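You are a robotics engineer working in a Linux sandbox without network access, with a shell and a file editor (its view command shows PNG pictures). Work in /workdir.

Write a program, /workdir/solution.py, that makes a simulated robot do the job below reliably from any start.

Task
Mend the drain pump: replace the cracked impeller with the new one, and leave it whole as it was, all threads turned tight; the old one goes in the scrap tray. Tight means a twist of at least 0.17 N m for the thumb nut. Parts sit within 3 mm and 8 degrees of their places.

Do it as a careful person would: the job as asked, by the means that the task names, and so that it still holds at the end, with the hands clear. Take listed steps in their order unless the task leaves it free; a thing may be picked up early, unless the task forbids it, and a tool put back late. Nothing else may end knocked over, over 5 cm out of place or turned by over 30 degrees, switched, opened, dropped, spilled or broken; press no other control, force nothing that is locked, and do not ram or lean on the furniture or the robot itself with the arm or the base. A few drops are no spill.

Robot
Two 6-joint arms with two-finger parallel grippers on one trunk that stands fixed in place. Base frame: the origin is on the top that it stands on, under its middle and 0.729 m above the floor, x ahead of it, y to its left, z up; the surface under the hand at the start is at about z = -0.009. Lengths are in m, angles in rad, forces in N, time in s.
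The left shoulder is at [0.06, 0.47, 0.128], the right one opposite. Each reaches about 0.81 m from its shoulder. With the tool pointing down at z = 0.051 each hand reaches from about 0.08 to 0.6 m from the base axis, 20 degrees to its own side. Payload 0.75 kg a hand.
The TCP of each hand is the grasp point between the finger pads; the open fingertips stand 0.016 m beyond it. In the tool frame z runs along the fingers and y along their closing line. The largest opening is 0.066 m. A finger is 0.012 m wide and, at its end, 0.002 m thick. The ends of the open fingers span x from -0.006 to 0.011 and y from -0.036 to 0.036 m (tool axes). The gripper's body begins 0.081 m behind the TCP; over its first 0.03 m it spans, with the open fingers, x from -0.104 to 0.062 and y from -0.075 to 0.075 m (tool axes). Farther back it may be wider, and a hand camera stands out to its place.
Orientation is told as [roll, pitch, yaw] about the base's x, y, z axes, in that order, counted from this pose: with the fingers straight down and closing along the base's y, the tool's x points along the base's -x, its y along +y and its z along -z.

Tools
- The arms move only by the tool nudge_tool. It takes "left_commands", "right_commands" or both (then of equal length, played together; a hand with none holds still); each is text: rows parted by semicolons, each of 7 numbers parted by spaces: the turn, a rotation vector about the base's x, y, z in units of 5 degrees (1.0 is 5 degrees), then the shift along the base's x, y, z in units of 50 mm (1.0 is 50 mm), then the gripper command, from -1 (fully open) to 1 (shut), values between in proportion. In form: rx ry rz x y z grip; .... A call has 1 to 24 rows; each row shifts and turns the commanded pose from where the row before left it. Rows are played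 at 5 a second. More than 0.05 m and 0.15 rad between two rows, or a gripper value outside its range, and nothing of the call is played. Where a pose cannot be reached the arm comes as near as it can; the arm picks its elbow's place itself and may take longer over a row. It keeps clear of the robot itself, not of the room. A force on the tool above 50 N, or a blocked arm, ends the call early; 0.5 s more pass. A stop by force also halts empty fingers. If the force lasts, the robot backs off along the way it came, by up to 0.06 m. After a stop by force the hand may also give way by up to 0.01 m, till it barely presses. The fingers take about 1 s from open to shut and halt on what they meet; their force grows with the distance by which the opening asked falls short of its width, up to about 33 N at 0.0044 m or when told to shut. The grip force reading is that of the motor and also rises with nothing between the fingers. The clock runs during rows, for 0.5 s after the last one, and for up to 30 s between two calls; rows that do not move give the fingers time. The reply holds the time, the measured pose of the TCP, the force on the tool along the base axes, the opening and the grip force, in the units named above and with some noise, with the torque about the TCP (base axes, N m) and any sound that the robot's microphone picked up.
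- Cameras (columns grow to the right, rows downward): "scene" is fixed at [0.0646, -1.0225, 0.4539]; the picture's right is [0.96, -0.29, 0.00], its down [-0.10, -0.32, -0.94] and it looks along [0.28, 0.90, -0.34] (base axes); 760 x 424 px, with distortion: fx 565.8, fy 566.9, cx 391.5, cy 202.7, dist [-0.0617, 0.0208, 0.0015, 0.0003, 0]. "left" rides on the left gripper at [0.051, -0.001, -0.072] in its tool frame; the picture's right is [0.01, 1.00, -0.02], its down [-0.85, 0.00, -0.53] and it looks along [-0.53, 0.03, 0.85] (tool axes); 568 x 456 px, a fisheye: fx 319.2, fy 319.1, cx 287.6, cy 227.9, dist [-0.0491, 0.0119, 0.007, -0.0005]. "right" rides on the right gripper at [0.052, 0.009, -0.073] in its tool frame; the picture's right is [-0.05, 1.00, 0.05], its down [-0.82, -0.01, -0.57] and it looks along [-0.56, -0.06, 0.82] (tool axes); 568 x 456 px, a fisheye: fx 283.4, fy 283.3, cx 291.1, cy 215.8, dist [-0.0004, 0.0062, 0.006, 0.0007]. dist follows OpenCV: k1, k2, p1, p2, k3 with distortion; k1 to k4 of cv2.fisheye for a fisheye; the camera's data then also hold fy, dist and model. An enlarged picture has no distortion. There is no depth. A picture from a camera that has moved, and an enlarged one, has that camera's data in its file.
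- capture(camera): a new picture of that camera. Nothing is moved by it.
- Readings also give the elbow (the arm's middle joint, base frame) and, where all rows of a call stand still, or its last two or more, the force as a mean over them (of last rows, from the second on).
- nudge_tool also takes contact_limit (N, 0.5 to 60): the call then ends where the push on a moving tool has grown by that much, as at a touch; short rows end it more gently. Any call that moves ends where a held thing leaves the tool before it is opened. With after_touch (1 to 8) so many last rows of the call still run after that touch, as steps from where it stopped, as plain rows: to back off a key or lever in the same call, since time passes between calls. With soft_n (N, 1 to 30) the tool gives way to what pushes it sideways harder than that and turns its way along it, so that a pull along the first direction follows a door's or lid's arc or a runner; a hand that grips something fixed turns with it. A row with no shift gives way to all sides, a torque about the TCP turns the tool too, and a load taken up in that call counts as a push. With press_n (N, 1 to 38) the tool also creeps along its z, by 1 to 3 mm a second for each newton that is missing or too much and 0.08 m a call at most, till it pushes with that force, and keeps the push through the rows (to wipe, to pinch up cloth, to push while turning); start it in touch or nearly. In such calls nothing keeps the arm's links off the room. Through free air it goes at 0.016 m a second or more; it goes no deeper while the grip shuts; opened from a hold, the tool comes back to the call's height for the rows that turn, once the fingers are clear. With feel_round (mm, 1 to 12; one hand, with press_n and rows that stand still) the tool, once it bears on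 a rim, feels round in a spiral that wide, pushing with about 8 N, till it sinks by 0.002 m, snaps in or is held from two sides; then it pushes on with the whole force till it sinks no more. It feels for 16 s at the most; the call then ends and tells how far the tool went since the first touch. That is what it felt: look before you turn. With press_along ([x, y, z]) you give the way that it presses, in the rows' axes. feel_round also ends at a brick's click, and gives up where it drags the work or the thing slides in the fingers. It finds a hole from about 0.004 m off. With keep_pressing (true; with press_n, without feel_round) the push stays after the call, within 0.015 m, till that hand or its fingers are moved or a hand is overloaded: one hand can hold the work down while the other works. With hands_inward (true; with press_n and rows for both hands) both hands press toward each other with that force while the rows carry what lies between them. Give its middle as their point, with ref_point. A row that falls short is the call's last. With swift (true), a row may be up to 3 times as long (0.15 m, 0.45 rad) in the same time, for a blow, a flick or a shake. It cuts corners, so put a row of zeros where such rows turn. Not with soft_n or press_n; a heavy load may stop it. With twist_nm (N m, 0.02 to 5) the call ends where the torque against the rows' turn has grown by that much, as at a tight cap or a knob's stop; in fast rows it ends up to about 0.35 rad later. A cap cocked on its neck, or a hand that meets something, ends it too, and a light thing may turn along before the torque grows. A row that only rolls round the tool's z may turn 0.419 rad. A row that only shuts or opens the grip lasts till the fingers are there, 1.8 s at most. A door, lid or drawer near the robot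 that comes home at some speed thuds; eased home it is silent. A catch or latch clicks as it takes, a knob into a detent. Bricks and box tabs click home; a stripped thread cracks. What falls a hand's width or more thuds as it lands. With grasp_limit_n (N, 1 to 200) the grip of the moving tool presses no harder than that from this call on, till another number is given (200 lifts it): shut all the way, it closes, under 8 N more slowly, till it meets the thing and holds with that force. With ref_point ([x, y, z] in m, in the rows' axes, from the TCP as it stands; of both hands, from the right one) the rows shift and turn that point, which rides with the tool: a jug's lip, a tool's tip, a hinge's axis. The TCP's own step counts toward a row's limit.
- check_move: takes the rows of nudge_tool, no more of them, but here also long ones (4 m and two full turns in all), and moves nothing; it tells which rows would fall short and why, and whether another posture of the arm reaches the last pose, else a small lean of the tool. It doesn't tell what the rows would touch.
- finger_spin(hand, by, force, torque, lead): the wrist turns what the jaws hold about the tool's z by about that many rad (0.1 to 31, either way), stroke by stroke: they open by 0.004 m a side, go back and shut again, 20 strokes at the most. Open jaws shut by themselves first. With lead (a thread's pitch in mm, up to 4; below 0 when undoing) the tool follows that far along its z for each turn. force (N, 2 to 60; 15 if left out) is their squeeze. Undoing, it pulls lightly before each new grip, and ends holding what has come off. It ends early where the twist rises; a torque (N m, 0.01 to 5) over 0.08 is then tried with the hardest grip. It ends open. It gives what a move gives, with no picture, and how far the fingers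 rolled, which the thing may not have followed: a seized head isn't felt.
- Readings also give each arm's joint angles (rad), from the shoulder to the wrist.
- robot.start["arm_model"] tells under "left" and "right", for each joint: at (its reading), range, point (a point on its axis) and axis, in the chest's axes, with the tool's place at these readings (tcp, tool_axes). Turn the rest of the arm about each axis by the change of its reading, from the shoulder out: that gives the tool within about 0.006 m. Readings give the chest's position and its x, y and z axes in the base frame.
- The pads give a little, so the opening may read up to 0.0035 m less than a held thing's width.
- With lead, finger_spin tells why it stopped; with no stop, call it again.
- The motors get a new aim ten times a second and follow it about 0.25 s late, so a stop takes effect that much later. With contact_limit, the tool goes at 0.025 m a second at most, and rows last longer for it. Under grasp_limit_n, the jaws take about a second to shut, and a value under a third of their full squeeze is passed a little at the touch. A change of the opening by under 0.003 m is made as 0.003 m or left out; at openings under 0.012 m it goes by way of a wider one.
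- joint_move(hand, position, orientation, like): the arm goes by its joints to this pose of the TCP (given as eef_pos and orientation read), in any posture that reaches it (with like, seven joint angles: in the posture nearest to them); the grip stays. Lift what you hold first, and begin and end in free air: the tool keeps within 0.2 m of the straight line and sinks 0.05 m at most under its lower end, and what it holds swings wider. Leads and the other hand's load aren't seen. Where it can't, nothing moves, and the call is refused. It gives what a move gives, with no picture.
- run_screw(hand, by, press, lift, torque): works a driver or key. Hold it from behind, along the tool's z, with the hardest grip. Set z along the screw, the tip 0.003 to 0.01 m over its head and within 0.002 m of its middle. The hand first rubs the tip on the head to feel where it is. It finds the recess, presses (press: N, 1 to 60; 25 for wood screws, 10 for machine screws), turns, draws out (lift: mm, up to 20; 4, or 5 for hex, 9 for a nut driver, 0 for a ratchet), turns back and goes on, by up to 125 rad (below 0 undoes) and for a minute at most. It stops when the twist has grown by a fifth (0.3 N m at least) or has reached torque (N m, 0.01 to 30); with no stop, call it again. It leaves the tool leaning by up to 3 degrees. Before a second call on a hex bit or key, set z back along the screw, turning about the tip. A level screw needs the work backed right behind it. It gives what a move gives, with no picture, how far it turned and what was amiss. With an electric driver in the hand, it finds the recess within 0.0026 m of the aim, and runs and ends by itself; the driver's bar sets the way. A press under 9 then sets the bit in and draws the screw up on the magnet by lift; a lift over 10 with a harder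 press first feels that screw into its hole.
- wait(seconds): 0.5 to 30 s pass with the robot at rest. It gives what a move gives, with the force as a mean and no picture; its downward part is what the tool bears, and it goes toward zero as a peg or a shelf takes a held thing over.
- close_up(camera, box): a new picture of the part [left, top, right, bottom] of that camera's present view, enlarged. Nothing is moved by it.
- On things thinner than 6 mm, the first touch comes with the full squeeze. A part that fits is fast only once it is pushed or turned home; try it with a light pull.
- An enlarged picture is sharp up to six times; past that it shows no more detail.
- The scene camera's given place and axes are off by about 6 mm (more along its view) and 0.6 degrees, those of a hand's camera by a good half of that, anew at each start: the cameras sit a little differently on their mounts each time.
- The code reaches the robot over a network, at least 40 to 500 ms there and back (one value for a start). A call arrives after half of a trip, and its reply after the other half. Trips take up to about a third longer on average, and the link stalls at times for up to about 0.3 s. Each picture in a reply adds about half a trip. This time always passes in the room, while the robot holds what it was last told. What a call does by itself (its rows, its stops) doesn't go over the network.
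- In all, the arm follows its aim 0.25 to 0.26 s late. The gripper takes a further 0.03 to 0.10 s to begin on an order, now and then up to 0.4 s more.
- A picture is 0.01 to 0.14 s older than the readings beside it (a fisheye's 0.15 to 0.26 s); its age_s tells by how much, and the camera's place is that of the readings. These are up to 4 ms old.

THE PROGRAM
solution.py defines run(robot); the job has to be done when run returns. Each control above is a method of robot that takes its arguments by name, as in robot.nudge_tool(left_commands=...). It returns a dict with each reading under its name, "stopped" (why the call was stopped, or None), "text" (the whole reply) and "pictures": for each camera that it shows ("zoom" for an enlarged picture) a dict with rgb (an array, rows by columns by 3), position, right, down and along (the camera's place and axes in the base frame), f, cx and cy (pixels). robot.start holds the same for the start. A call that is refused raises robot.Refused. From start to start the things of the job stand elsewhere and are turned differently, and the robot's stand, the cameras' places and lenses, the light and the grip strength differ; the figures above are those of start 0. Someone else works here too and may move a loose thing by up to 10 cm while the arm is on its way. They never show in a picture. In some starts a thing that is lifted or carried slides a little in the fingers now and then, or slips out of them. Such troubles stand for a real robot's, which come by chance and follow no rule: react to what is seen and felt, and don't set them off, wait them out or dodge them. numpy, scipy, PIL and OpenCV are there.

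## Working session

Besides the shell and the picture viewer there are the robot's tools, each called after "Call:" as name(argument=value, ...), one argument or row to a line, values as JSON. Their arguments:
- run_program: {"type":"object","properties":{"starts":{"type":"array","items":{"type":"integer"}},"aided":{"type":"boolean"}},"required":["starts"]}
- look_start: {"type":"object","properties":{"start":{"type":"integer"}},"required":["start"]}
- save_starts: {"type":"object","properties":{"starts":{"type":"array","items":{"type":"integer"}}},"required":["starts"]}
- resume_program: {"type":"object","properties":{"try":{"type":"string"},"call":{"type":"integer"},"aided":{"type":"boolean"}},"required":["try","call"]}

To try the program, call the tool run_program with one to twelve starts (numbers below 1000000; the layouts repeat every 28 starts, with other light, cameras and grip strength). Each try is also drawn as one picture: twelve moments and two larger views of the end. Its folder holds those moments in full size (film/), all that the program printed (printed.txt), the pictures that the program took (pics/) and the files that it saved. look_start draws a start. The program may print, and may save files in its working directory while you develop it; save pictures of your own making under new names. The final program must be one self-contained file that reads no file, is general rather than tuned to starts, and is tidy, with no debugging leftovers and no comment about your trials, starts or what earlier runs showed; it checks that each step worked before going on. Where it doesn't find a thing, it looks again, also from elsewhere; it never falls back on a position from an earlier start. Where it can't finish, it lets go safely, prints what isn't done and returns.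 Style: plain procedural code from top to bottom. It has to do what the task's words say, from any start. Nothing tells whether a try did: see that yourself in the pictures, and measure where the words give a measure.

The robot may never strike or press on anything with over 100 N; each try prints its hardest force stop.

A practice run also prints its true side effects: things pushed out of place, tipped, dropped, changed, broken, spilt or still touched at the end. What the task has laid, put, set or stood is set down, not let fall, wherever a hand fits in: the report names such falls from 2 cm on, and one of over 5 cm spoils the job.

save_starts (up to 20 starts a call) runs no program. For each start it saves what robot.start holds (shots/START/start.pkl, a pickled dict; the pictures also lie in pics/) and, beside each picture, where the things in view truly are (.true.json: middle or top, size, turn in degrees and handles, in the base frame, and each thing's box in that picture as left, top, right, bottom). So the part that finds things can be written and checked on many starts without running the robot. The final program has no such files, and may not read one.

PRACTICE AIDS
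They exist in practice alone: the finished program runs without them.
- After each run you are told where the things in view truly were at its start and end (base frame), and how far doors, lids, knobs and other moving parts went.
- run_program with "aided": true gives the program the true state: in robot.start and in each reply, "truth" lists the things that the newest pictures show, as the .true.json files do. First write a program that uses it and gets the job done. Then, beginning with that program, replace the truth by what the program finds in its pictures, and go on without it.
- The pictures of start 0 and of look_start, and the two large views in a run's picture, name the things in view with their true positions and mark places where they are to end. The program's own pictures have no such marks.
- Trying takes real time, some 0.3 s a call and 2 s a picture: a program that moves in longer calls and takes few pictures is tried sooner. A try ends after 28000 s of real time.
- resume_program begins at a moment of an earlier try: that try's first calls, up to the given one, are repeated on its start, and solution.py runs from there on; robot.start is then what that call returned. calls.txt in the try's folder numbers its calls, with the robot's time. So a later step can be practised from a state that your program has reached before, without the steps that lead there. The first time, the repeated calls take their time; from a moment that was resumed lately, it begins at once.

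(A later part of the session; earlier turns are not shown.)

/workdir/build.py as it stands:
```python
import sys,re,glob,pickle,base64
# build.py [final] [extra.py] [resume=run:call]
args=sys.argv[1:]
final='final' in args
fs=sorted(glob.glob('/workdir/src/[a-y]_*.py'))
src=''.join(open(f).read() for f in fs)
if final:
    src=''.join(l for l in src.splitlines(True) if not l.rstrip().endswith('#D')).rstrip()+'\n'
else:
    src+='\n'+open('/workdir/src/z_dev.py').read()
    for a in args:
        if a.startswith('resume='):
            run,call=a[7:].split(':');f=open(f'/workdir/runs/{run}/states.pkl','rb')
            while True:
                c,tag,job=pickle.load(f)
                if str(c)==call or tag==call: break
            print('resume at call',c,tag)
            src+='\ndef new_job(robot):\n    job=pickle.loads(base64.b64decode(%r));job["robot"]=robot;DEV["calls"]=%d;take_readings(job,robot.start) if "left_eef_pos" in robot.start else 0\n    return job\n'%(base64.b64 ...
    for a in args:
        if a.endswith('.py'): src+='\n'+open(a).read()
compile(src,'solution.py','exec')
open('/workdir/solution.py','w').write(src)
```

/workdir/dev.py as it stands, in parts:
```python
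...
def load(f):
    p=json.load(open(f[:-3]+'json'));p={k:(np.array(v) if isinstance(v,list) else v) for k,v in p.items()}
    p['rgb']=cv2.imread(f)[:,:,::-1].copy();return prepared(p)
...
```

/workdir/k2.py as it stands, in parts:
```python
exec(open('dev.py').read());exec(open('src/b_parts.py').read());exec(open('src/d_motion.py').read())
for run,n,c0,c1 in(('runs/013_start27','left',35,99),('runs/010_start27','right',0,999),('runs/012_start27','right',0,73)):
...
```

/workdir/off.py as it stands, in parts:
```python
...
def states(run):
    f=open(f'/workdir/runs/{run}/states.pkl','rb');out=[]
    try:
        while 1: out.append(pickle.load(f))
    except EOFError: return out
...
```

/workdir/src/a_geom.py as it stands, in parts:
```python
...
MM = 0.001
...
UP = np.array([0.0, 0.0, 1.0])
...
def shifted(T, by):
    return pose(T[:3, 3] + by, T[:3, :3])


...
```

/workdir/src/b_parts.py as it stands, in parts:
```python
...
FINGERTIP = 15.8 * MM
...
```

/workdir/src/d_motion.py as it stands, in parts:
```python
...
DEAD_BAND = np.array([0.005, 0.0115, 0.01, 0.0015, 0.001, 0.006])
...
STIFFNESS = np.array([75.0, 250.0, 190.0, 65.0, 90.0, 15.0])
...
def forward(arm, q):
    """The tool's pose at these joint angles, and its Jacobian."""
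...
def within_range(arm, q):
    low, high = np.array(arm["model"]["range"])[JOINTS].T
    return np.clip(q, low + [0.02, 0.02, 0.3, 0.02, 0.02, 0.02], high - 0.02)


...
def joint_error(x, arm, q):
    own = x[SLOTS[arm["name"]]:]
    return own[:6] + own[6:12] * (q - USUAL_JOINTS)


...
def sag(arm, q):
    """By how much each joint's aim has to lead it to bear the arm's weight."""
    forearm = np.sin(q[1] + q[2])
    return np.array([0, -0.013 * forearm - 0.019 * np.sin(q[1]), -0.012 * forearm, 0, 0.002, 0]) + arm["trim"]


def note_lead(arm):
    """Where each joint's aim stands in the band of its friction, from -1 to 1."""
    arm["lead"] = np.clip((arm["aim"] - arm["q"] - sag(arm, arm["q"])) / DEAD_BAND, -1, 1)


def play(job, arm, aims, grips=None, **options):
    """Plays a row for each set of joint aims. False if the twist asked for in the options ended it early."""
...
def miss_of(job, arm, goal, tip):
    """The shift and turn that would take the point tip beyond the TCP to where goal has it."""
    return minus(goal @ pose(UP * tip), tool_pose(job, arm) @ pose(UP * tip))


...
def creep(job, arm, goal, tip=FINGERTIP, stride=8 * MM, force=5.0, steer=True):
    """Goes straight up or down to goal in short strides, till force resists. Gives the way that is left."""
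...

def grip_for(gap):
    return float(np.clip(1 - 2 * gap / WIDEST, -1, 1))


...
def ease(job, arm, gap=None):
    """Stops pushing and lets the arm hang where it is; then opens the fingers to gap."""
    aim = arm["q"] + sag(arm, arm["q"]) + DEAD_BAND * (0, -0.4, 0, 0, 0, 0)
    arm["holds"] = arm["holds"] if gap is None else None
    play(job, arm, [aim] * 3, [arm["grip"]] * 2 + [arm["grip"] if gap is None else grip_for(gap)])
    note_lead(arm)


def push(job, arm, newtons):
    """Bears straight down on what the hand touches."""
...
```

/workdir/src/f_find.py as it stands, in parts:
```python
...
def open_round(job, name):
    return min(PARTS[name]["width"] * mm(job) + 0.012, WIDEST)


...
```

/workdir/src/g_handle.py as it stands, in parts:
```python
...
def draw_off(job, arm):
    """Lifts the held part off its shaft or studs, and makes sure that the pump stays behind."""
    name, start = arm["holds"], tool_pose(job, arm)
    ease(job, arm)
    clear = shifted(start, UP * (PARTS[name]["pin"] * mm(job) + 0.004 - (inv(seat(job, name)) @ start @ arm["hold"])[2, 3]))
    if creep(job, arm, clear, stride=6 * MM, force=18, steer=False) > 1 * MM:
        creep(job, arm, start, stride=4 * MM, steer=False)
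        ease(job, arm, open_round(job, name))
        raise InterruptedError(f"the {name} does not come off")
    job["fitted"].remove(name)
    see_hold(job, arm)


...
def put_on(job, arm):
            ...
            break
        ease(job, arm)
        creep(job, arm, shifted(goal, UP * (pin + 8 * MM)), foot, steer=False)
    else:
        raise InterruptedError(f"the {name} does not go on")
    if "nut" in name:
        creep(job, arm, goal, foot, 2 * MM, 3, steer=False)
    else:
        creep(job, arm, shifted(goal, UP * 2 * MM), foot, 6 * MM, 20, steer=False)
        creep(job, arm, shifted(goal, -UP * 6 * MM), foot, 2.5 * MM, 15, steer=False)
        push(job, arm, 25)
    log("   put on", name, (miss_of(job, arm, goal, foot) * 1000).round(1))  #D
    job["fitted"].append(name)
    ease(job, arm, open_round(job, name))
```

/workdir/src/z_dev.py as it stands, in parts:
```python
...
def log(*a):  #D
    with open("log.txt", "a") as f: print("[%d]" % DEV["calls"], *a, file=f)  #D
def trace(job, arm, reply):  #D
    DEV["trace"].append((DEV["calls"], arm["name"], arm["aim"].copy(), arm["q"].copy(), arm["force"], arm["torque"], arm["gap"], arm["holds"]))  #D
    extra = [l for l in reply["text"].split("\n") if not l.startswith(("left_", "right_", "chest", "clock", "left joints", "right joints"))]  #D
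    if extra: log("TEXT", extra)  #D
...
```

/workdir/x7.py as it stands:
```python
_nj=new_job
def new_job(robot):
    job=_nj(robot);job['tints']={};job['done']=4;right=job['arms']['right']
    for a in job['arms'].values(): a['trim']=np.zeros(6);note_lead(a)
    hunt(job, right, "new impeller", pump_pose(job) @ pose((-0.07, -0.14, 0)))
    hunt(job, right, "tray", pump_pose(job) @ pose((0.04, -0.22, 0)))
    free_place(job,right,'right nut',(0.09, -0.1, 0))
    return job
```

```bash
cd /workdir && ls runs && tail -60 runs/018_start27/log.txt | cut -c1-220
```

```text
003_start10
003_start5
004_start10
004_start5
005_start0
006_start18
006_start27
006_start3
006_start8
007_start1
007_start10
007_start17
007_start19
007_start27
007_start3
007_start5
007_start6
008_start27
008_start8
009_start27
010_start27
011_start27
012_start27
013_start27
014_start24
014_start27
014_start4
014_start8
015_start27
016_start27
018_start27
[251]     glide right miss [-0.2  1.9 -2.1] lead [ 1.  1. -1.  1. -1. -1.] [  1.   5. -10.   1.   6.  -9.] trim [0. 0. 0. 0. 0. 0.]
[252]   saw d0252_001_hunt_new_impeller score 0.87 392
[253]   saw d0253_002_new_impeller score 0.82 392
[253]    locate new impeller 0.82 [ 0.1385 -0.0609  0.0105] yaw 23.7 tilt 0.1
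[254]     glide right miss [ 0.2 -0.5 -0.6] lead [-1.   1.  -1.   0.8  1.  -0.9] [ -1.  10. -11.  -1.   3.   3.] trim [-1. -2. -0. -0.  2. -1.]
[255]   saw d0255_003_hunt_tray score 0.95 215
[256]   saw d0256_004_tray score 0.85 215
[256]    locate tray 0.85 [ 0.3039 -0.2442  0.0111] yaw -0.4 tilt 1.2
[257]     glide right miss [0.4 0.5 0.4] lead [ 1.   1.  -1.  -0.9  1.   1. ] [ 5.  6. -4. -3. -2.  2.] trim [-0. -2. -0. -1.  3.  2.]
[258]    way right nut [0.    1.105 0.    0.   ] usual 1.11
[258]    place right nut [ 0.095 -0.101  0.   ]
[258] CHECKPOINT s4 real 15 s
[258]    way old impeller [11.813  1.433  0.023  0.015] usual 1.43
[260]     glide right miss [ 0.4 -0.9  5.7] lead [ 1.   0.8  1.   1.  -1.  -1. ] [ 7. 18. 10. -3. -5. -1.] trim [ 0. -4.  1. -1.  2.  1.]
[261]   saw d0261_005_pump score 0.89 921
[261]    learn right True chi 1.4 pump [ 0.2643 -0.0073  0.0099  0.036 ] scale 0.9980 [-23.   4.  -5.  64. -10. -25.]
[262]   saw d0262_006_old_impeller score 0.79 401
[262]    seated old impeller 0.79 [ 0.09  0.   -0.42] yaw 0.1 tilt 0.0
[262]     settle [ -0.6   0.4 -11.1  -9.7  -0.4  -1.2]
[263]     settle [ 0.3  0.9  1.7 -2.4 -0.5  0.8]
[264]     creep [ -0.1   0.1 -19.    1.3   1.9   4.3] behind 0.7 F [0.5 0.7 2.2]
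[265]     creep [ 0.5  0.1 -9.7 -1.9  0.6  4.4] behind 1.4 F [0.9 1.7 1.3]
[266]     creep [ 0.1 -0.1 -2.7  3.  -0.1  4.2] behind 1.2 F [ 0.4 -0.3  0.2]
[267]     creep [-0.2 -0.2  0.   7.8 -1.8  3.1] behind 1.0 F [-0.7 -2.5  0.7]
[267]     settle [-0.2 -0.2  0.   7.8 -1.8  3.1]
[268]   * shut right tip [ 0.6  2.5 83.1] lean [-0.2  0.4] F [-2.3 -6.   0.2] M [ 0.05 -0.06 -0.1 ] gap 0.0147 lead [ 5. 16. -5.  0. -1. -4.]
[270]     creep [-0.   0.1 23.5 -0.   0.   0. ] behind 6.0 F [ 2.1  6.9 -4.3]
[271]     creep [ 0.4  0.7 23.6 -1.9  0.4  0.4] behind 12.1 F [ 3.1  9.8 -8.1]
[272]     creep [ 1.3  2.5 18.3  9.3 -4.7 -0.4] behind 12.8 F [  0.1  -0.1 -12.1]
[273]     creep [ 1.5  3.1 17.   9.3 -4.7 -0.6] behind 17.5 F [  2.3   5.3 -12.3]
[274]     creep [ 1.   2.6 -7.2 -4.6  2.7 -0.4] behind 4.8 F [ 4.5 10.5 -7.8]
[275]     creep [ 1.   2.5 -7.4 -8.6  3.4 -0. ] behind 9.0 F [ 1.   0.4 -2.8]
[276]     creep [ 1.   2.5 -7.5 -8.6  3.4 -0. ] behind 13.1 F [-2.8 -6.9  0.9]
```

```bash
cd /workdir && cat src/c_vision.py && cat off.py leads.py
```

```text
# ---------------------------------------------------------------- fitting a model's edges to a picture

def pixels(picture, points):
    """Where points of the camera's frame fall in a picture."""
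    if picture.get("model") == "fisheye":
        off_axis = np.maximum(np.hypot(points[:, 0], points[:, 1]), 1e-9)
        angle = np.minimum(np.arctan2(off_axis, points[:, 2]), 1.4)
        bent = angle * np.polyval(np.r_[picture["dist"][::-1], 1], angle ** 2)
        flat = points[:, :2] * (bent / off_axis)[:, None]
    else:
        flat = points[:, :2] / np.maximum(points[:, 2:], 1e-3)
    return flat * (picture["f"], picture.get("fy", picture["f"])) + (picture["cx"] - 0.5, picture["cy"] - 0.5)


def sample(image, uv):
    uv = np.asarray(uv, np.float32)
    grid = uv if uv.ndim == 3 else uv[None]
    got = cv2.remap(image, grid[..., 0], grid[..., 1], cv2.INTER_LINEAR)
    return got if uv.ndim == 3 else got[0]


def prepared(picture):
    """A picture with its colour gradients, in units of a clear edge."""
    image = cv2.GaussianBlur(np.sqrt(picture["rgb"].astype(np.float32) + 8), (0, 0), 1.0)
    gx, gy = cv2.Scharr(image, -1, 1, 0) / 32, cv2.Scharr(image, -1, 0, 1) / 32
    grain = np.median(np.sqrt((gx ** 2 + gy ** 2).sum(axis=2)))
    clear = np.float32(0.05 + 3 * grain)
    return dict(picture, gx=gx / clear, gy=gy / clear, maps={})


def visible(picture, model, T, blockers=(), most=900):
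    """Edge points of a model at pose T (camera frame) that the picture should show."""
    rows = outlines(model, inv(T)[:3, 3])
    rows = rows[::max(1, len(rows) // (2 * most))]
    points = apply(T, rows[:, :3])
    uv = pixels(picture, points)
    keep = (points[:, 2] > 0.02) & (uv > 4).all(axis=1) & (uv < np.array(picture["rgb"].shape[1::-1]) - 5).all(axis=1)
    keep &= np.linalg.norm(np.cross(unit(points), rows[:, 3:] @ T[:3, :3].T), axis=1) > 0.25
    keep[keep] = ~hidden(model, rows[keep, :3], inv(T)[:3, 3])
    for other, at in blockers:
        back = inv(at)
        keep[keep] = ~hidden(other, apply(back, points[keep]), back[:3, 3], 0.7 * MM)
    return rows[keep]


def projected(picture, rows, T):
    points = apply(T, rows[:, :3])
    uv = pixels(picture, points)
    along = unit(pixels(picture, points + rows[:, 3:] @ T[:3, :3].T * 1e-4) - uv)
    return points, uv, np.c_[-along[:, 1], along[:, 0]]


def edges_across(picture, uv, normals, reach):
    """For each point: the offsets along its normal at which like-directed edges lie, and their strengths."""
    steps = np.arange(-reach - 1, reach + 2, dtype=float)
    grid = uv[:, None] + normals[:, None] * steps[None, :, None]
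    gx, gy = sample(picture["gx"], grid), sample(picture["gy"], grid)
    nx, ny = normals[:, None, :1], normals[:, None, 1:]
    across = np.linalg.norm(gx * nx + gy * ny, axis=2)
    askew = np.linalg.norm(gx * ny - gy * nx, axis=2)[:, 1:-1]
    before, here, after = across[:, :-2], across[:, 1:-1], across[:, 2:]
    peak = (here > before) & (here >= after)
    offsets = steps[1:-1] + peak * 0.5 * (after - before) / np.maximum(2 * here - before - after, 1e-6)
    return offsets, peak * np.clip(here - 1.5 * askew - 0.15, 0, 3)


def tie(up, across, height, tilt, turn):
    """The information in a pose that is known to within these spreads."""
    along = np.outer(up, up)
    flat = np.eye(3) - along
    return block_diag(flat / across ** 2 + along / height ** 2, flat / tilt ** 2 + along / turn ** 2)


def fit(picture, model, T, blockers, prior, reach=8):
    """Refines the pose T of a model. Gives the pose, the share of its edges found, and the fit's information."""
    first = T
    result = {"pose": T, "score": 0.0, "count": 0, "info": np.zeros((6, 6))}
    for widths in ([0.6 * reach, 0.45 * reach, 0.3 * reach], [0.25 * reach + 0.5, 1.8, 1.3], [1.0, 0.8, 0.8]):
        rows = visible(picture, model, T, blockers)
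        if len(rows) < 25:
            return result
        points, uv, normals = projected(picture, rows, T)
        moves = [np.eye(3)[k] + 0 * points for k in range(3)] + [np.cross(np.eye(3)[k], points - T[:3, 3]) for k in range(3)]
        J = np.stack([((pixels(picture, points + 1e-5 * m) - uv) * normals).sum(axis=1) / 1e-5 for m in moves], axis=1)
        offsets, strengths = edges_across(picture, uv, normals, int(2 * widths[0]) + 2)
        step = np.zeros(6)
        for width in np.repeat(widths, 2):
            likely = strengths * np.exp(-0.5 * ((offsets - (J @ step)[:, None]) / width) ** 2)
            best = likely.argmax(axis=1)[:, None]
            weight = np.take_along_axis(likely, best, 1)[:, 0]
            weight = weight / np.maximum(np.take_along_axis(strengths, best, 1)[:, 0], 1)
            weighted = J.T * weight / (2 * width) ** 2
            info = weighted @ J
            step = np.linalg.solve(info + prior, weighted @ np.take_along_axis(offsets, best, 1)[:, 0] - prior @ minus(T, first))
        T = plus(T, step)
    near = np.abs(offsets - (J @ step)[:, None]) < 1.3
    found = np.minimum(2 * (strengths * near).max(axis=1), 1)
    return {"pose": T, "score": float(found.mean()), "count": len(rows), "info": info}


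def edge_maps(picture, cell):
    """For eight directions: how near each cell of the picture lies to an edge of that direction."""
    if cell not in picture["maps"]:
        gx, gy = picture["gx"], picture["gy"]
        xx, xy, yy = (gx * gx).sum(axis=2), (gx * gy).sum(axis=2), (gy * gy).sum(axis=2)
        maps = []
        for angle in np.arange(8) * np.pi / 8:
            c, s = np.float32(np.cos(angle)), np.float32(np.sin(angle))
            across = np.maximum(c * c * xx + 2 * c * s * xy + s * s * yy, 0)
            strength = np.sqrt(across) - 1.8 * np.sqrt(np.maximum(xx + yy - across, 0))
            strength = cv2.dilate(np.clip(2 * strength - 0.9, 0, 1), np.ones((cell | 1, cell | 1), np.uint8))
            strength = cv2.GaussianBlur(strength, (0, 0), 0.6 * cell)[::cell, ::cell]
            maps.append(strength - 0.7 * cv2.blur(strength, (13, 13)))
        picture["maps"][cell] = np.array(maps)
    return picture["maps"][cell]


def search(picture, model, guesses, up, span, blockers, slack, keep=3, cell=3):
    """Slides each guessed pose by up to span across the direction up, and fits the best matches."""
    found = []
    for T in guesses:
        rows = visible(picture, model, T, blockers, most=200)
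        if len(rows) < 25:
            continue
        points, uv, normals = projected(picture, rows, T)
        middle = points.mean(axis=0)
        ways = swing(UP, up if up[2] > 0 else -up)[:, :2].T
        per_metre = (pixels(picture, middle + ways * 1e-4) - pixels(picture, middle[None])) / 1e-4
        half = int(np.clip(span * np.linalg.norm(per_metre, axis=1).max() / cell, 1, 45))
        maps = np.pad(edge_maps(picture, cell), ((0, 0), (half, half + 1), (half, half + 1)))
        direction = np.round(np.arctan2(normals[:, 1], normals[:, 0]) * 8 / np.pi).astype(int) % 8
        u, v = np.round(uv / cell).astype(int).T
        scores = sliding_window_view(maps, (2 * half + 1,) * 2, axis=(1, 2))[direction, v, u].sum(axis=0) / (len(rows) + 20)
        row, column = np.unravel_index(scores.argmax(), scores.shape)
        slide = np.linalg.solve(per_metre.T, (np.array([column, row]) - half) * cell) @ ways
        found.append((scores.max(), shifted(T, slide)))
    found.sort(key=lambda f: -f[0])
    fits = [fit(picture, model, T, blockers, tie(up, *slack), reach=2 * cell + 1) for _, T in found[:keep]]
    return sorted(fits, key=lambda f: -f["score"] * f["count"] / (f["count"] + 20))

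exec(open('/workdir/dev.py').read())
for f in sorted(glob.glob('/workdir/src/[b-y]_*.py')): exec(open(f).read())
log=lambda *a:None
show=lambda *a:None
def job_for(s):
    class R: pass
    r=R();r.start=pickle.load(open(f'/workdir/shots/{s}/start.pkl','rb'));return new_job(r)
def states(run):
    f=open(f'/workdir/runs/{run}/states.pkl','rb');out=[]
    try:
        while 1: out.append(pickle.load(f))
    except EOFError: return out
def views(run):
    f=open(f'/workdir/runs/{run}/views.pkl','rb');out=[]
    try:
        while 1: out.append(pickle.load(f))
    except EOFError: return out
def views_with_pics(run,tags=None,after=0):
    js={}
    for f in glob.glob(f'/workdir/runs/{run}/pics/*_zoom.json'):
        j=json.load(open(f));js.setdefault((round(j['f'],1),round(j['cx'],1),round(j['cy'],1)),[]).append((f,np.array(j['position'])))
    out=[]
    for v in views(run):
        if (tags and v['tag'] not in tags) or int(v['name'][1:5])<after: continue
        m=v['meta'];c=js.get((round(m['f'],1),round(m['cx'],1),round(m['cy'],1)))
        if not c: continue
        v['file']=min(c,key=lambda a:size(a[1]-np.array(m['position'])))[0][:-4]+'png';out.append(v)
    return out
exec(open('/workdir/off.py').read())
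runs=sys.argv[1:];ims=[]
for i,run in enumerate(runs):
    tr=pickle.load(open(f'runs/{run}/trace.pkl','rb'))
    for k,arm in enumerate(['left','right']):
        t=[x for x in tr if x[1]==arm];A=np.array([x[2] for x in t]);Q=np.array([x[3] for x in t]);H=np.array([x[7] is not None for x in t])[1:]
        d=np.diff(Q,axis=0);L=(A-Q)[1:]*1000;Q=Q[1:]
        g=[Q[:,0]*10,-12*np.sin(Q[:,1]+Q[:,2])-17*np.sin(Q[:,1]),(Q[:,1]+Q[:,2]-2)*25,Q[:,1]*20-10]
        for c,j in enumerate([0,1,2,4]):
            im=np.full((360,400,3),255,np.uint8);P=lambda x,y:(int(240+x*8),int(120-y*5))
            for y in range(-40,30,10): cv2.line(im,P(-30,y),P(20,y),(200,200,200) if y else (0,0,0));cv2.putText(im,str(y),P(-30,y),0,.35,(0,0,0))
            for x in range(-20,20,10): cv2.line(im,P(x,-50),P(x,30),(200,200,200) if x else (0,0,0))
            for m,col,s in((abs(d[:,j])<=.002,(90,90,90),1),((d[:,j]>.002)&(d[:,j]<=.03),(0,160,255),2),((d[:,j]<-.002)&(d[:,j]>=-.03),(220,200,0),2),(d[:,j]>.03,(0,0,255),4),(d[:,j]<-.03,(255,0,0),4)):
                for x,y,h in zip(g[c][m],L[m,j],H[m]): cv2.circle(im,P(x,y),s,col,1 if h else -1)
            cv2.putText(im,f'{run} {arm} J{j+1}',(60,14),0,.45,(0,0,0));ims.append(im)
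tile(ims,4)
```

```bash
cd /workdir && python3 - <<'E'
import re
p='src/d_motion.py';s=open(p).read()
s=s.replace('''def grip_for(gap):''','''def drive(job, arm, goal, tip, most):
    """Goes straight up or down to goal against a tight fit, with a force that grows to most. Gives the way that is left."""
    miss = miss_of(job, arm, goal, tip)
    way, newtons = np.sign(miss[2]), 2.0
    while way * miss[2] > 0.8 * MM and newtons <= most:
        before, J = way * miss[2], forward(arm, arm["q"] + joint_error(job["x"], arm, arm["q"]))[1]
        step = np.linalg.solve(J, np.r_[np.clip(miss[:2], -0.4 * MM, 0.4 * MM), way * 3 * MM, 0, 0, 0])
        lead = step + DEAD_BAND * np.clip(step / 0.002, -0.85, 0.85) + way * newtons * J[2] / STIFFNESS
        play(job, arm, [within_range(arm, arm["q"] + sag(arm, arm["q"]) + lead)] * 2)
        note_lead(arm)
        miss = miss_of(job, arm, goal, tip)
        log("    drive", (miss * 1000).round(1), "newtons", newtons, "F", arm["force"], "M", arm["torque"])  #D
        newtons += 3.0 * (before - way * miss[2] < 1.5 * MM)
    return way * miss[2]


def grip_for(gap):''')
open(p,'w').write(s)
p='src/g_handle.py';s=open(p).read()
s=s.replace('''    if creep(job, arm, clear, stride=6 * MM, force=18, steer=False) > 1 * MM:
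        creep(job, arm, start, stride=4 * MM, steer=False)
        ease(job, arm, open_round(job, name))
''','''    if "impeller" not in name:
        creep(job, arm, clear, stride=6 * MM, steer=False)
    if drive(job, arm, clear, FINGERTIP, 26) > 1 * MM:
        ease(job, arm, open_round(job, name))
''')
s=s.replace('''        creep(job, arm, shifted(goal, UP * 2 * MM), foot, 6 * MM, 20, steer=False)
        creep(job, arm, shifted(goal, -UP * 6 * MM), foot, 2.5 * MM, 15, steer=False)
        push(job, arm, 25)
''','''        creep(job, arm, shifted(goal, UP * 2 * MM), foot, 6 * MM, steer=False)
        drive(job, arm, shifted(goal, -UP * 6 * MM), foot, 32 if "impeller" in name else 20)
''')
s=re.sub(r'def over\(job.*?\n\n\n','',s,flags=re.S)
open(p,'w').write(s)
E
grep -n "creep(job, arm, shifted(goal, UP \* (pin - 5" src/g_handle.py; python3 build.py x7.py resume=014_start27:open
```

```text
119:        if creep(job, arm, shifted(goal, UP * (pin - 5 * MM)), foot, 3 * MM, steer=False) < 2 * MM:
resume at call 250 open
```

Call:
resume_program(
  try="014_start27",
  call=250,
)

```text
start 27: the program crashed; ended at 603 s after 154 calls; force stops 0; side effects: none; picture: runs/019_start27/film.png
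truly, at the start (base frame, m): new impeller middle [0.136, -0.065, 0.022], turned -6.0 degrees; pump housing middle [0.245, -0.012, 0.098], turned -88.0 degrees; inlet cover middle [0.261, -0.012, 0.133], turned -88.0 degrees; thumb nut middle [0.26, 0.04, 0.133], turned -88.0 degrees; thumb nut middle [0.263, -0.064, 0.133], turned -88.0 degrees; scrap top [0.301, -0.246, 0.015], turned 90.0 degrees; pump motor middle [0.266, -0.012, 0.074], turned -88.0 degrees; scrap tray middle [0.301, -0.246, 0.022], turned 90.0 degrees; pump repair board middle [0.26, -0.022, 0.005], turned -90.0 degrees; leaflet middle [0.518, -0.389, 0.132], turned -89.0 degrees
truly, at the end (base frame, m): new impeller middle [0.26, -0.011, 0.092], turned -27.0 degrees; pump housing middle [0.245, -0.013, 0.098], turned -87.0 degrees; inlet cover middle [0.311, 0.23, 0.027], turned -63.0 degrees; thumb nut middle [0.358, 0.113, 0.019], turned -148.0 degrees; thumb nut middle [0.369, -0.057, 0.019], turned -177.0 degrees; cracked impeller middle [0.294, -0.247, 0.026], turned -90.0 degrees; scrap top [0.302, -0.246, 0.015], turned 90.0 degrees; pump motor middle [0.266, -0.011, 0.074], turned -88.0 degrees; pump repair board middle [0.26, -0.022, 0.005], turned -90.0 degrees; scrap tray middle [0.302, -0.246, 0.022], turned 90.0 degrees; leaflet middle [0.518, -0.389, 0.132], turned -89.0 degrees
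[ WARN:0@14.375] global loadsave.cpp:1063 imwrite_ Unsupported depth image for selected encoder is fallbacked to CV_8U.
Traceback (most recent call last):
  File "solution.py", line 1338, in run
    step(job, take_turn(job, side), *what)
    ~~~~^^^^^^^^^^^^^^^^^^^^^^^^^^^^^^^^^^
  File "solution.py", line 1320, in refit
    see_pump(job, arm, [name])
    ~~~~~~~~^^^^^^^^^^^^^^^^^^
  File "solution.py", line 857, in see_pump
    raise InterruptedError("the pump is not to be seen in its place")
InterruptedError: the pump is not to be seen in its place
```

```bash
cd /workdir && awk -F'[][]' '$2>=268' runs/019_start27/log.txt | grep -v "saw\|glide\|settle" | cut -c1-150
```

```text
[268]   * shut right tip [ 0.5  2.2 84.6] lean [0.2 0.8] F [-1.6 -4.9 -0.5] M [ 0.07 -0.03  0.03] gap 0.0147 lead [ 5. 18. -6. -1.  4. -1.]
[270]     drive [ 0.6  1.1 22.9  6.  -1.  -0.4] newtons 2.0 F [ 0.5  0.2 -9.2] M [-0.1  -0.04 -0.04]
[271]     drive [ 0.5  1.1 22.9  5.9 -1.  -0.4] newtons 5.0 F [ -2.   -4.6 -10.2] M [ 0.1  -0.13 -0.05]
[272]     drive [ 0.5  1.  19.9  6.7 -2.2 -1.1] newtons 8.0 F [ -2.6  -6.8 -12.1] M [ 0.03 -0.04 -0.06]
[273]     drive [ 0.5  0.9 17.5  6.6 -3.3  0.5] newtons 8.0 F [ -3.   -7.4 -12.4] M [ 0.04 -0.02  0.  ]
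[274]     drive [ 0.3  0.8 16.2  8.5 -3.7 -0. ] newtons 8.0 F [ -3.1  -6.1 -13.5] M [ 0.06 -0.04 -0.03]
[275]     drive [ 0.3  0.7 13.6  8.5 -3.7 -0.5] newtons 11.0 F [ -1.3  -3.8 -12.4] M [ 0.03 -0.1  -0.02]
[276]     drive [ 0.6  0.4 10.6  8.5 -3.8 -0.1] newtons 11.0 F [ -1.4  -3.2 -10. ] M [-0.02 -0.06 -0.06]
[277]     drive [ -1.4  -4.2  -2.2 -16.3   6.2  -0.9] newtons 11.0 F [-0.4 -0.2 -2.7] M [ 0.07  0.02 -0.02]
[278]    hold old impeller [-0.3  0.1  0.5 -1.4 -1.2  1.8]
[281]    locate tray 0.91 [ 0.3044 -0.2421  0.0094] yaw -0.0 tilt 3.0
[283]    hold old impeller [-0.  -0.   0.1  0.9 -0.1 -1.8]
[285]     creep [  0.4   0.6 -12.4  -0.5   0.1   0.4] behind 0.0 F [ 0.7 -0.9  1.9]
[286]     creep [ -0.1   0.2  -2.2  10.1 -11.4   1.5] behind 0.0 F [-0.7 -1.   2.1]
[287]     creep [ 0.1 -1.  -1.8 -7.2 -0.2 -4.4] behind 1.8 F [ 1.9  3.2 -0.7]
[288]     creep [-0.4  1.3  1.4  7.1 -2.  -1.5] behind 0.4 F [-1.  -1.2  1.1]
[289]     creep [ -0.5   1.4 -20.6   3.   -6.   -2.4] behind 2.5 F [-2.5 -0.7  6.8]
[289]    set down [ 0.5 -1.4  0.6]
[292]    locate old impeller 0.85 [ 0.2968 -0.2438  0.0145] yaw 0.3 tilt 0.2
[292] CHECKPOINT s5 real 73 s
[292]    way new impeller [11.814  1.381  0.023  0.029] usual 1.38
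[294]    locate new impeller 0.84 [ 0.1378 -0.061   0.01  ] yaw 23.9 tilt 0.1
[296]     creep [ -0.3  -0.3 -19.6   3.3   1.   -1.7] behind 0.1 F [0.1 1.3 2.3]
[297]     creep [-0.3 -0.3 -9.2  0.3  1.6 -1.7] behind 0.0 F [0.9 1.4 2.3]
[298]     creep [-0.1  0.5 -2.  -3.3  2.1  4.8] behind 0.0 F [0.4 0.3 1.2]
[299]     creep [-0.3 -0.5 -1.1 -4.7  2.5 -3.1] behind 1.1 F [0.1 0.6 2.3]
[300]     creep [ 0.9  0.1  1.  -0.8 -4.4  1.9] behind 0.1 F [ 0.  -1.1  1.7]
[301]   * shut right tip [-128.9  -46.2   13.8] lean [0.1 1.4] F [ 0.8 -0.7  1.1] M [0.   0.01 0.  ] gap 0.0147 lead [ 4.  9.  5. -1.  2.  7.]
[303]    hold new impeller [-0.1  1.  -0.1 -5.4  0.5 -5.2]
[305]    learn right True chi 2.5 pump [ 0.2639 -0.0071  0.0098  0.0382] scale 0.9979 [-23.   4.  -6.  64. -10. -25.]
[306]    hold new impeller [ 0.   0.  -0.1  0.5 -0.6 -2.2]
[307]     creep [  0.6   0.6  -6.8   3.2 -10.2   1.5] behind 0.0 F [-2.7 -3.9 -0.5]
[308]     creep [-0.7 -1.3 -5.3 -7.1 -5.5  0.5] behind 3.3 F [1.  0.9 1.5]
[309]     creep [-1.7  2.1 -0.3 14.4 -0.8 -1.5] behind 1.9 F [-0.7 -3.8 -1.2]
[311]     creep [-0.4 -1.9 -7.4 -4.8 -5.8  0.6] behind 1.2 F [0.7 2.9 1.7]
[312]     creep [  0.9  -0.9  -4.8   2.  -11.7  -0.5] behind 1.6 F [-0.9 -2.   0.6]
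[313]     creep [ 0.3 -1.4 -4.8  5.2 -1.7 -5.3] behind 4.7 F [-0.9 -2.2  0.3]
[314]     creep [ 0.1  0.5  2.7  9.   2.  -4.7] behind 0.2 F [3.  4.7 7. ]
[315]     creep [-0.   0.1 -5.7  5.8  3.  -6.7] behind 2.4 F [2.  3.8 7.6]
[316]     creep [ 0.1 -0.3 -2.8  1.4  3.7 -6.8] behind 3.5 F [2.3 3.9 8.2]
[317]     drive [  0.   -0.4 -10.    1.4   3.7  -6.7] newtons 2.0 F [3.2 3.4 8.4] M [-0.09  0.01 -0.01]
[318]     drive [ 0.  -0.2 -7.3 -0.5  2.7 -6. ] newtons 5.0 F [0.3 0.8 4.2] M [ 0.08 -0.01 -0.02]
[319]     drive [-0.1 -0.2 -6.9 -0.7  2.8 -8. ] newtons 5.0 F [-0.1  2.6  8.7] M [-0.05  0.07 -0.01]
[320]     drive [ 0.1 -0.3 -6.1 -4.5  4.3 -7.4] newtons 8.0 F [ 1.1  3.7 14.6] M [-0.13  0.1  -0.02]
[321]     drive [ -0.   -0.4  -6.1 -11.8   9.3  -6.5] newtons 11.0 F [ 1.5  2.4 15.2] M [-0.05  0.05 -0.06]
[322]     drive [ -0.   -0.5  -6.1 -18.8  11.7  -7.9] newtons 14.0 F [ 0.8  4.5 19.5] M [-0.11  0.14 -0.03]
[323]     drive [ -0.1  -0.6  -6.2 -27.3  15.2  -6. ] newtons 17.0 F [ 1.   1.7 20.6] M [ 0.02  0.13 -0.02]
[324]     drive [ -0.2  -0.6  -6.1 -35.2  18.1  -8.3] newtons 20.0 F [ 3.1  5.9 25.9] M [-0.14  0.19 -0.05]
[325]     drive [ -0.2  -0.5  -6.2 -39.   19.5  -6.9] newtons 23.0 F [ 2.9  6.1 28.6] M [-0.23  0.22 -0.01]
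[326]     drive [ -0.2  -0.5  -6.4 -48.3  23.6  -6.1] newtons 26.0 F [ 0.9  4.  31.3] M [ 0.    0.14 -0.04]
[327]     drive [ -0.2  -0.5  -6.4 -52.5  26.4  -7.6] newtons 29.0 F [ 3.3  7.6 36.5] M [-0.25  0.26 -0.02]
[328]     drive [  0.1  -0.7  -6.3 -58.5  28.2  -7.1] newtons 32.0 F [ 2.5  5.7 39.1] M [-0.14  0.2  -0.01]
[328]    put on new impeller [  0.1  -0.7  -0.3 -58.5  28.2  -7.1]
[331]    learn right True chi 3.4 pump [ 0.2641 -0.0068  0.0098  0.0389] scale 0.9979 [-23.   4.  -6.  64. -11. -25.]
[332]    seated new impeller 0.82 [-0.16  0.16  0.06] yaw 1.0 tilt 2.2
[332] CHECKPOINT s6 real 145 s
[333]    way housing [11.402 -1.149  0.075  0.039] usual -1.15
[336]    locate housing 0.80 [0.1963 0.1705 0.0109] yaw 3.3 tilt 0.1
[339]     creep [ -0.3  -1.3 -19.4   1.   -3.9  -4.4] behind 1.1 F [-0.6 -0.7  2.7]
[340]     creep [ 0.2  0.6 -8.5  1.3 -0.3  1.8] behind 0.2 F [ 0.3 -0.1  1.7]
[341]     creep [ 0.1  0.1 -2.2  2.4  1.9  1.6] behind 0.0 F [ 2.1 -0.9  2.3]
[342]     creep [-0.1  0.5 -0.4  0.6  0.8  1.7] behind 0.4 F [-0.4  1.2  1.1]
[343]   * shut left tip [-60.2 178.3  25.6] lean [ 1.5 -3.6] F [0.4 3.1 3.7] M [-0.19  0.08 -0.05] gap 0.0429 lead [ 1.  8. -3.  2.  7. -1.]
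[345]    hold housing [ 0.3  0.1 -0.1  1.8 -2.4 -1.3]
[347]    learn left True chi 3.0 pump [ 0.2647 -0.0082  0.0098  0.038 ] scale 0.9982 [ 14.  -8.  20. -42. -39. -42.]
[350]    hold housing [ 0.   0.   0.1 -0.6  2.7  0.2]
[351]     creep [-0.4  0.1 -1.4 -5.8 -1.6  3.4] behind 0.0 F [ 5.2 -8.8  2. ]
[352]     creep [-0.2 -0.3  3.1 -7.2 -2.5 -4.9] behind 0.0 F [ 1.9 -5.1  1.8]
[361]     creep [ 0.3 -0.3 -8.4 -3.8  1.5  3. ] behind 3.1 F [ 0.  -1.5  0.1]
[362]     creep [-0.5  1.2 -7.   1.7  4.1  1.5] behind 4.7 F [ 2.2 -5.3  2.7]
[363]     creep [-0.7  2.2 -6.1  6.9  4.4  3.9] behind 6.9 F [ 0.  -0.5  0.6]
[364]     creep [-0.8  2.4 -6.1  6.9  4.4  3.9] behind 9.9 F [ 0.2 -0.2  1.5]
[365]     creep [-0.7  2.6 -5.8  6.9  4.4  3.9] behind 12.6 F [-1.8  4.9  1.8]
[367]     creep [-0.5  1.6  0.3  0.6  1.3  2.4] behind 0.0 F [-3.6  8.1 -3.8]
[368]    learn left False chi 3.9 pump [ 0.2642 -0.0083  0.0103  0.0388] scale 0.9980 [ 14.  -7.  17. -42. -37. -41.]
[369]    hold housing [ 0.1  0.  -0.  -0.5  5.4  0.6]
[370]     creep [-1.2  0.1  2.8 -7.2  1.7 -2.5] behind 0.0 F [ 3.9 -9.3  1.6]
[379]     creep [-0.1 -0.9 -7.4 -6.8  0.8 -0.5] behind 2.1 F [-1.6  1.9 -0.4]
[380]     creep [-0.8  1.3 -7.3  1.7  3.8 -0.1] behind 5.0 F [ 1.5 -1.2  2.6]
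[381]     creep [ -0.5  -0.6  -1.4 -15.8  -1.2  -0.4] behind 2.1 F [-3.2  6.8 -3.1]
[382]     creep [-1.2  0.8  2.1 -5.6  2.7  0.8] behind 0.0 F [ 3.1 -8.4  1.1]
[383]     creep [ -0.9   0.5 -45.3   2.7   6.6   0. ] behind 2.5 F [ 2.5 -6.9  1.6]
[384]     creep [  0.2  -0.8 -37.3 -14.   -0.2   0. ] behind 0.6 F [-1.8  6.9 -2.3]
[385]     creep [ -0.7   0.7 -33.8  -0.7   4.    2.4] behind 3.1 F [ 3.6 -7.1  3.8]
[386]     creep [ -0.6   0.6 -25.2   1.2   4.9   1.7] behind 0.4 F [ 3.3 -5.4  1.4]
[387]     creep [ -0.5   0.6 -24.5   1.5   4.8  -4.1] behind 5.7 F [ 0.2 -0.4  1.8]
[388]     creep [ -0.3  -0.2 -13.9 -18.5  -2.4  -2.2] behind 1.2 F [-3.3  6.1 -1.2]
[389]     creep [ -0.8   0.5 -10.   -5.4   2.6  -2.7] behind 3.2 F [ 3.  -5.1  1.7]
[390]     creep [-0.8  0.4 -4.3 -3.9  4.3 -3.9] behind 3.5 F [ 2.3 -2.9  2.6]
[391]     creep [-0.7  0.3 -2.  -2.7  3.8 -2.5] behind 4.3 F [-0.7  2.4  1.4]
[392]     creep [-0.8  0.4 -1.  -3.5  3.4 -3.4] behind 5.3 F [-1.7  6.   0. ]
[393]     creep [-0.7  0.4  0.9 -7.1  1.7 -3.5] behind 4.3 F [-4.4  7.8 -0.3]
[394]     drive [-0.7  0.4 -6.7 -1.7  4.2 -3. ] newtons 2.0 F [ 2.7 -5.2  5.9] M [ 0.08  0.21 -0.09]
[395]     drive [-0.8  0.5 -6.8  5.2  8.5 -5.5] newtons 5.0 F [ 0.4 -1.5  5.4] M [-0.15  0.16  0.01]
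[396]     drive [-0.9  0.6 -6.8  9.3  9.3 -5.2] newtons 8.0 F [ 1.2 -3.4  9.3] M [ 0.01  0.25 -0.04]
[397]     drive [-1.   0.8 -6.6 17.9 12.3 -6.5] newtons 11.0 F [ 1.9 -2.9 11.7] M [-0.09  0.25 -0.07]
[398]     drive [-1.4  1.  -6.6 28.7 17.5 -5.7] newtons 14.0 F [ 3.4 -6.7 15.6] M [ 0.1   0.3  -0.03]
[399]     drive [-1.5  1.1 -6.5 34.2 20.1 -7.3] newtons 17.0 F [ 3.2 -6.6 18.4] M [ 0.08  0.27 -0.13]
[400]     drive [-1.6  1.4 -6.6 46.7 23.8 -5.3] newtons 20.0 F [ 3.9 -7.1 20.3] M [ 0.12  0.16 -0.04]
[400]    put on housing [-1.6  1.4 -0.6 46.7 23.8 -5.3]
```

```bash
cd /workdir && awk -F'[][]' '$2>=348 && $2<=366' runs/019_start27/log.txt | grep -v "saw" | cut -c1-150; ls runs/019_start27 | head -50 | tr '\n' ' '; sed -n 352,356p runs/019_start27/calls.txt | cut -c1-400
```

```text
[348]     glide left miss [ 2.1  1.1 -2.2] lead [-1. -1.  1.  1. -1. -1.] [  1. -10.   2.   1.   3.  -2.] trim [-3.  2. -6.  3.  2. -3.]
[350]    hold housing [ 0.   0.   0.1 -0.6  2.7  0.2]
[351]     creep [-0.4  0.1 -1.4 -5.8 -1.6  3.4] behind 0.0 F [ 5.2 -8.8  2. ]
[352]     creep [-0.2 -0.3  3.1 -7.2 -2.5 -4.9] behind 0.0 F [ 1.9 -5.1  1.8]
[352]     settle [-0.2 -0.3  2.1 -7.2 -2.5 -4.9]
[353]     settle [ 1.7 -1.1 -0.9 -7.3 -7.8  4.8]
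[354]     settle [-0.2  1.2 -0.3  2.7  2.2 -1.6]
[355]     settle [ 0.6 -1.3 -0.  -7.3 -2.5 -2.1]
[356]     settle [-0.  -0.6 -0.2 -4.6  1.1  0. ]
[357]     settle [-0.  -0.6 -0.2 -4.6  1.1  0. ]
[358]     settle [-0.6  0.9 -0.6  1.6  4.1  2.3]
[359]     settle [-0.7  1.2 -0.6  2.6  4.5  1.3]
[361]     creep [ 0.3 -0.3 -8.4 -3.8  1.5  3. ] behind 3.1 F [ 0.  -1.5  0.1]
[362]     creep [-0.5  1.2 -7.   1.7  4.1  1.5] behind 4.7 F [ 2.2 -5.3  2.7]
[363]     creep [-0.7  2.2 -6.1  6.9  4.4  3.9] behind 6.9 F [ 0.  -0.5  0.6]
[364]     creep [-0.8  2.4 -6.1  6.9  4.4  3.9] behind 9.9 F [ 0.2 -0.2  1.5]
[365]     creep [-0.7  2.6 -5.8  6.9  4.4  3.9] behind 12.6 F [-1.8  4.9  1.8]
calls.txt d0252_001_hunt_new_impeller.jpg d0253_002_new_impeller.jpg d0255_003_hunt_tray.jpg d0256_004_tray.jpg d0258_bare.jpg d0261_005_pump.jpg d0262_006_old_impeller.jpg d0278_007_old_impeller.jpg d0281_008_tray.jpg d0283_009_old_impeller.jpg d0292_010_old_impeller.jpg d0294_011_new_impeller.jpg d0303_012_new_impeller.jpg d0305_013_pump.jpg d0306_014_new_impeller.jpg d0331_015_pump.jpg d0332_016_new_impeller.jpg d0336_017_housing.jpg d0345_018_housing.jpg d0347_019_pump.jpg d0350_020_housing.jpg d0368_021_pump.jpg d0369_022_housing.jpg d0403_023_pump.jpg d0404_024_pump.jpg film film.png log.txt pics printed.txt solution.py states.pkl trace.pkl views.pkl 352 543.6 s nudge_tool
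353 544.6 s nudge_tool
354 545.7 s nudge_tool
355 546.8 s nudge_tool
356 547.9 s nudge_tool
```

```bash
cd /workdir && cat > tr.py <<'E'
exec(open('/workdir/off.py').read())
run,a,b=sys.argv[1],int(sys.argv[2]),int(sys.argv[3])
job=states(run)[-1][2]
tr=pickle.load(open(f'runs/{run}/trace.pkl','rb'));print(tr[-1][0])
prev={}
for c,n,aim,q,F,M,gap,h in tr:
    arm=job['arms'][n];arm['trim']=np.zeros(6)
    if a<=c<=b and n in prev:
        print(c,n[0],'daim',((aim-prev[n][0])*1000).round(1),'dq',((q-prev[n][1])*1000).round(1),'lead',((aim-q-sag(arm,q))*1000).round(1),'tau',(forward(arm,q)[1].T@np.r_[F,M]).round(1))
    prev[n]=(aim,q)
    if c==a: print(q);print(forward(arm,q)[1].round(2))
E
python3 tr.py 019_start27 305 330; grep -n "def checkpoint" -A5 src/z_dev.py | cut -c1-100
```

```text
330
307 r daim [  0.1  20.7  -2.8   8.8   3.3 -11.4] dq [-0.7 17.3  4.8 10.3  0.4 -1.3] lead [-1.1 12.8 -2.3 -3.1  7.  -3.8] tau [0.4 0.1 1.1 0.2 0.9 0.1]
308 r daim [  0.   -3.9  15.8  -4.  -22.4   1.5] dq [ -0.7  -0.7   6.2  -0.1 -16.8  -1.7] lead [-0.4  9.6  7.4 -7.   1.5 -0.6] tau [-0.3 -0.7 -0.6 -0.1 -0.2  0. ]
309 r daim [ 9.   9.8 -3.4 -7.2  7.4  0. ] dq [  1.4   6.5   5.6 -13.1   5.5   0.2] lead [ 7.3 13.  -1.6 -1.2  3.4 -0.7] tau [-0.5  0.6  1.2 -0.1  0.8  0. ]
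310 r daim [-1.7 -3.9 -3.4 12.9 -7.5  0. ] dq [ 0.5 -1.1  2.4 10.7 -9.2  2.1] lead [ 5.1 10.2 -7.4  1.   5.2 -2.9] tau [-0.2  0.4  1.3 -0.1  1.   0. ]
311 r daim [  0.   -1.5  15.   -0.7 -11.2   0.7] dq [ -0.6   0.1   5.7   1.6 -13.4  -1. ] lead [ 5.7  8.5  1.8 -1.3  7.4 -1.2] tau [ 0.3 -0.8 -1.1  0.  -0.6  0. ]
312 r daim [-0.4  9.6 -3.4 -0.2 -0.8  0. ] dq [ 0.4  3.2  3.1  2.6  2.3 -1. ] lead [ 5.  14.9 -4.7 -4.1  4.3 -0.2] tau [-0.  -0.3  0.4 -0.   0.5  0. ]
313 r daim [  5.8  -3.9  10.  -11.3 -11.4   0. ] dq [  4.1   1.8  -3.3 -10.4   0.3   0.1] lead [ 6.7  9.2  8.6 -5.  -7.3 -0.3] tau [-0.1 -0.1  0.5  0.   0.5  0.1]
314 r daim [ -1.7   0.   27.1   0.5 -11.3   0. ] dq [  0.3  -2.   28.4  -4.9 -24.5   1.6] lead [ 4.7 11.2  7.2  0.5  5.8 -1.9] tau [-0.5 -3.5 -3.3 -0.3 -1.   0. ]
315 r daim [  0.   -0.8  20.2   0.7 -23.3   0. ] dq [ -0.1   0.3  11.6   0.3 -15.2  -2.1] lead [ 4.8 10.1 15.8  0.8 -2.3  0.2] tau [-0.2 -3.8 -3.2 -0.2 -0.7  0. ]
316 r daim [ -0.1   0.   13.5   0.4 -15.7   0. ] dq [  0.1  -1.1  11.6   1.1 -14.8  -0. ] lead [ 4.7 11.2 17.6  0.  -3.1  0.2] tau [-0.3 -4.1 -3.4 -0.2 -0.8  0. ]
317 r daim [-4.9  1.1 -1.  -1.5 -2.8 -0.1] dq [-0.1  0.9  1.2 -0.  -2.1  0. ] lead [-0.2 11.5 15.4 -1.5 -3.9  0.1] tau [-0.8 -4.2 -3.5 -0.5 -0.8  0. ]
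318 r daim [ 0.3  4.   6.7  0.  -2.3  0.5] dq [ -0.9  -0.2   9.7   1.7 -10.9  -0.4] lead [ 1.  15.6 12.5 -3.1  4.7  1. ] tau [ 0.  -2.2 -1.5 -0.  -0.3  0. ]
319 r daim [ -0.5   3.9   8.7   1.7 -10.4  -0.1] dq [-0.2  0.2  0.7  0.  -1.  -2.1] lead [ 0.7 19.3 20.4 -1.5 -4.6  3. ] tau [ 0.6 -4.4 -3.1  0.1 -0.4  0. ]
320 r daim [ 0.5  5.4  5.7  0.1 -1.  -1.4] dq [ 0.2 -3.3  8.6  0.2 -9.4  0.8] lead [ 0.9 27.9 17.5 -1.6  3.8  0.9] tau [ 0.2 -7.3 -5.2 -0.1 -0.7  0. ]
321 r daim [-0.8  4.6 13.   0.3 -9.  -0.3] dq [  0.7  -7.2  12.4  -1.8 -13.9   2. ] lead [-0.5 39.6 18.1  0.4  8.7 -1.4] tau [-0.3 -7.7 -5.2 -0.3 -0.6  0.1]
322 r daim [  0.9  -3.9  18.   -1.6 -13.8   2.2] dq [ -0.2  -6.1  10.4   0.7 -11.7  -1.6] lead [ 0.6 41.7 25.7 -1.9  6.6  2.4] tau [ 0.5 -9.8 -6.9  0.  -0.9  0. ]
323 r daim [ -0.4  -0.5  15.5   0.7 -11.2  -1.8] dq [ -0.2  -7.2  12.3   0.2 -14.2   1.6] lead [ 0.4 48.3 28.9 -1.4  9.7 -1. ] tau [ -0.1 -10.4  -6.7  -0.2  -0.5   0. ]
324 r daim [  0.6  -2.   17.6   0.3 -13.6   2.6] dq [ -0.3  -7.   12.4   0.6 -13.7  -2.5] lead [ 1.3 53.2 34.1 -1.7  9.8  4.1] tau [ -0.3 -13.   -9.4  -0.4  -1.4   0. ]
325 r daim [ -0.2  -0.6  17.3   0.6 -12.9  -2.5] dq [-0.3 -3.7  6.1  0.2 -6.4  1.1] lead [ 1.4 56.3 45.3 -1.3  3.2  0.6] tau [ -0.1 -14.2 -10.2  -0.4  -1.4  -0. ]
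326 r daim [ 0.1  2.  11.1  0.2 -5.8  1.5] dq [  0.   -8.8  14.8   0.  -16.1   1. ] lead [ 1.5 66.9 41.7 -1.1 13.5  1.1] tau [  0.4 -15.8 -10.6  -0.2  -1.1   0. ]
327 r daim [ -0.3  -1.7  19.7   0.1 -14.9   0.6] dq [ 0.4 -4.2  7.2 -0.9 -8.  -0.9] lead [ 0.8 69.3 54.2 -0.1  6.6  2.7] tau [  0.  -18.2 -13.   -0.4  -1.8   0. ]
328 r daim [ 0.4  2.3 12.2 -0.8 -7.2 -0.9] dq [  0.2  -4.8   8.6   0.8 -10.    0.5] lead [ 1.  76.3 57.7 -1.7  9.5  1.2] tau [  0.  -19.6 -13.5  -0.4  -1.6   0. ]
329 r daim [  0.2 -77.3 -61.7   0.2  -5.1   0.3] dq [-0.  -3.   5.7  2.4 -6.1  0.7] lead [ 1.3  2.  -9.7 -3.9 10.5  0.9] tau [ 0.3  0.4 -0.4  0.1 -0.5  0. ]
330 r daim [ -0.  -25.5 -90.3   1.3 100.7  -0.9] dq [ -0.   -8.4 -91.1   0.1 104.8  -2.9] lead [  1.3 -15.1  -8.7  -2.7   6.4   2.8] tau [0.4 0.8 0.6 0.2 0.  0.1]
29:def checkpoint(job, tag):  #D
30-    log("CHECKPOINT", tag, "real %.0f s" % (time.time() - DEV["t0"]))  #D
31-    keep = dict(job, robot=None, arms={k: dict(a, lens=dict(a["lens"], rgb=np.zeros(a["lens"]["rg
32-    with open("states.pkl", "ab") as f: pickle.dump((DEV["calls"], tag, keep), f)  #D
33-    pickle.dump(DEV["trace"], open("trace.pkl", "wb"))  #D
34-class Counted:  #D
```

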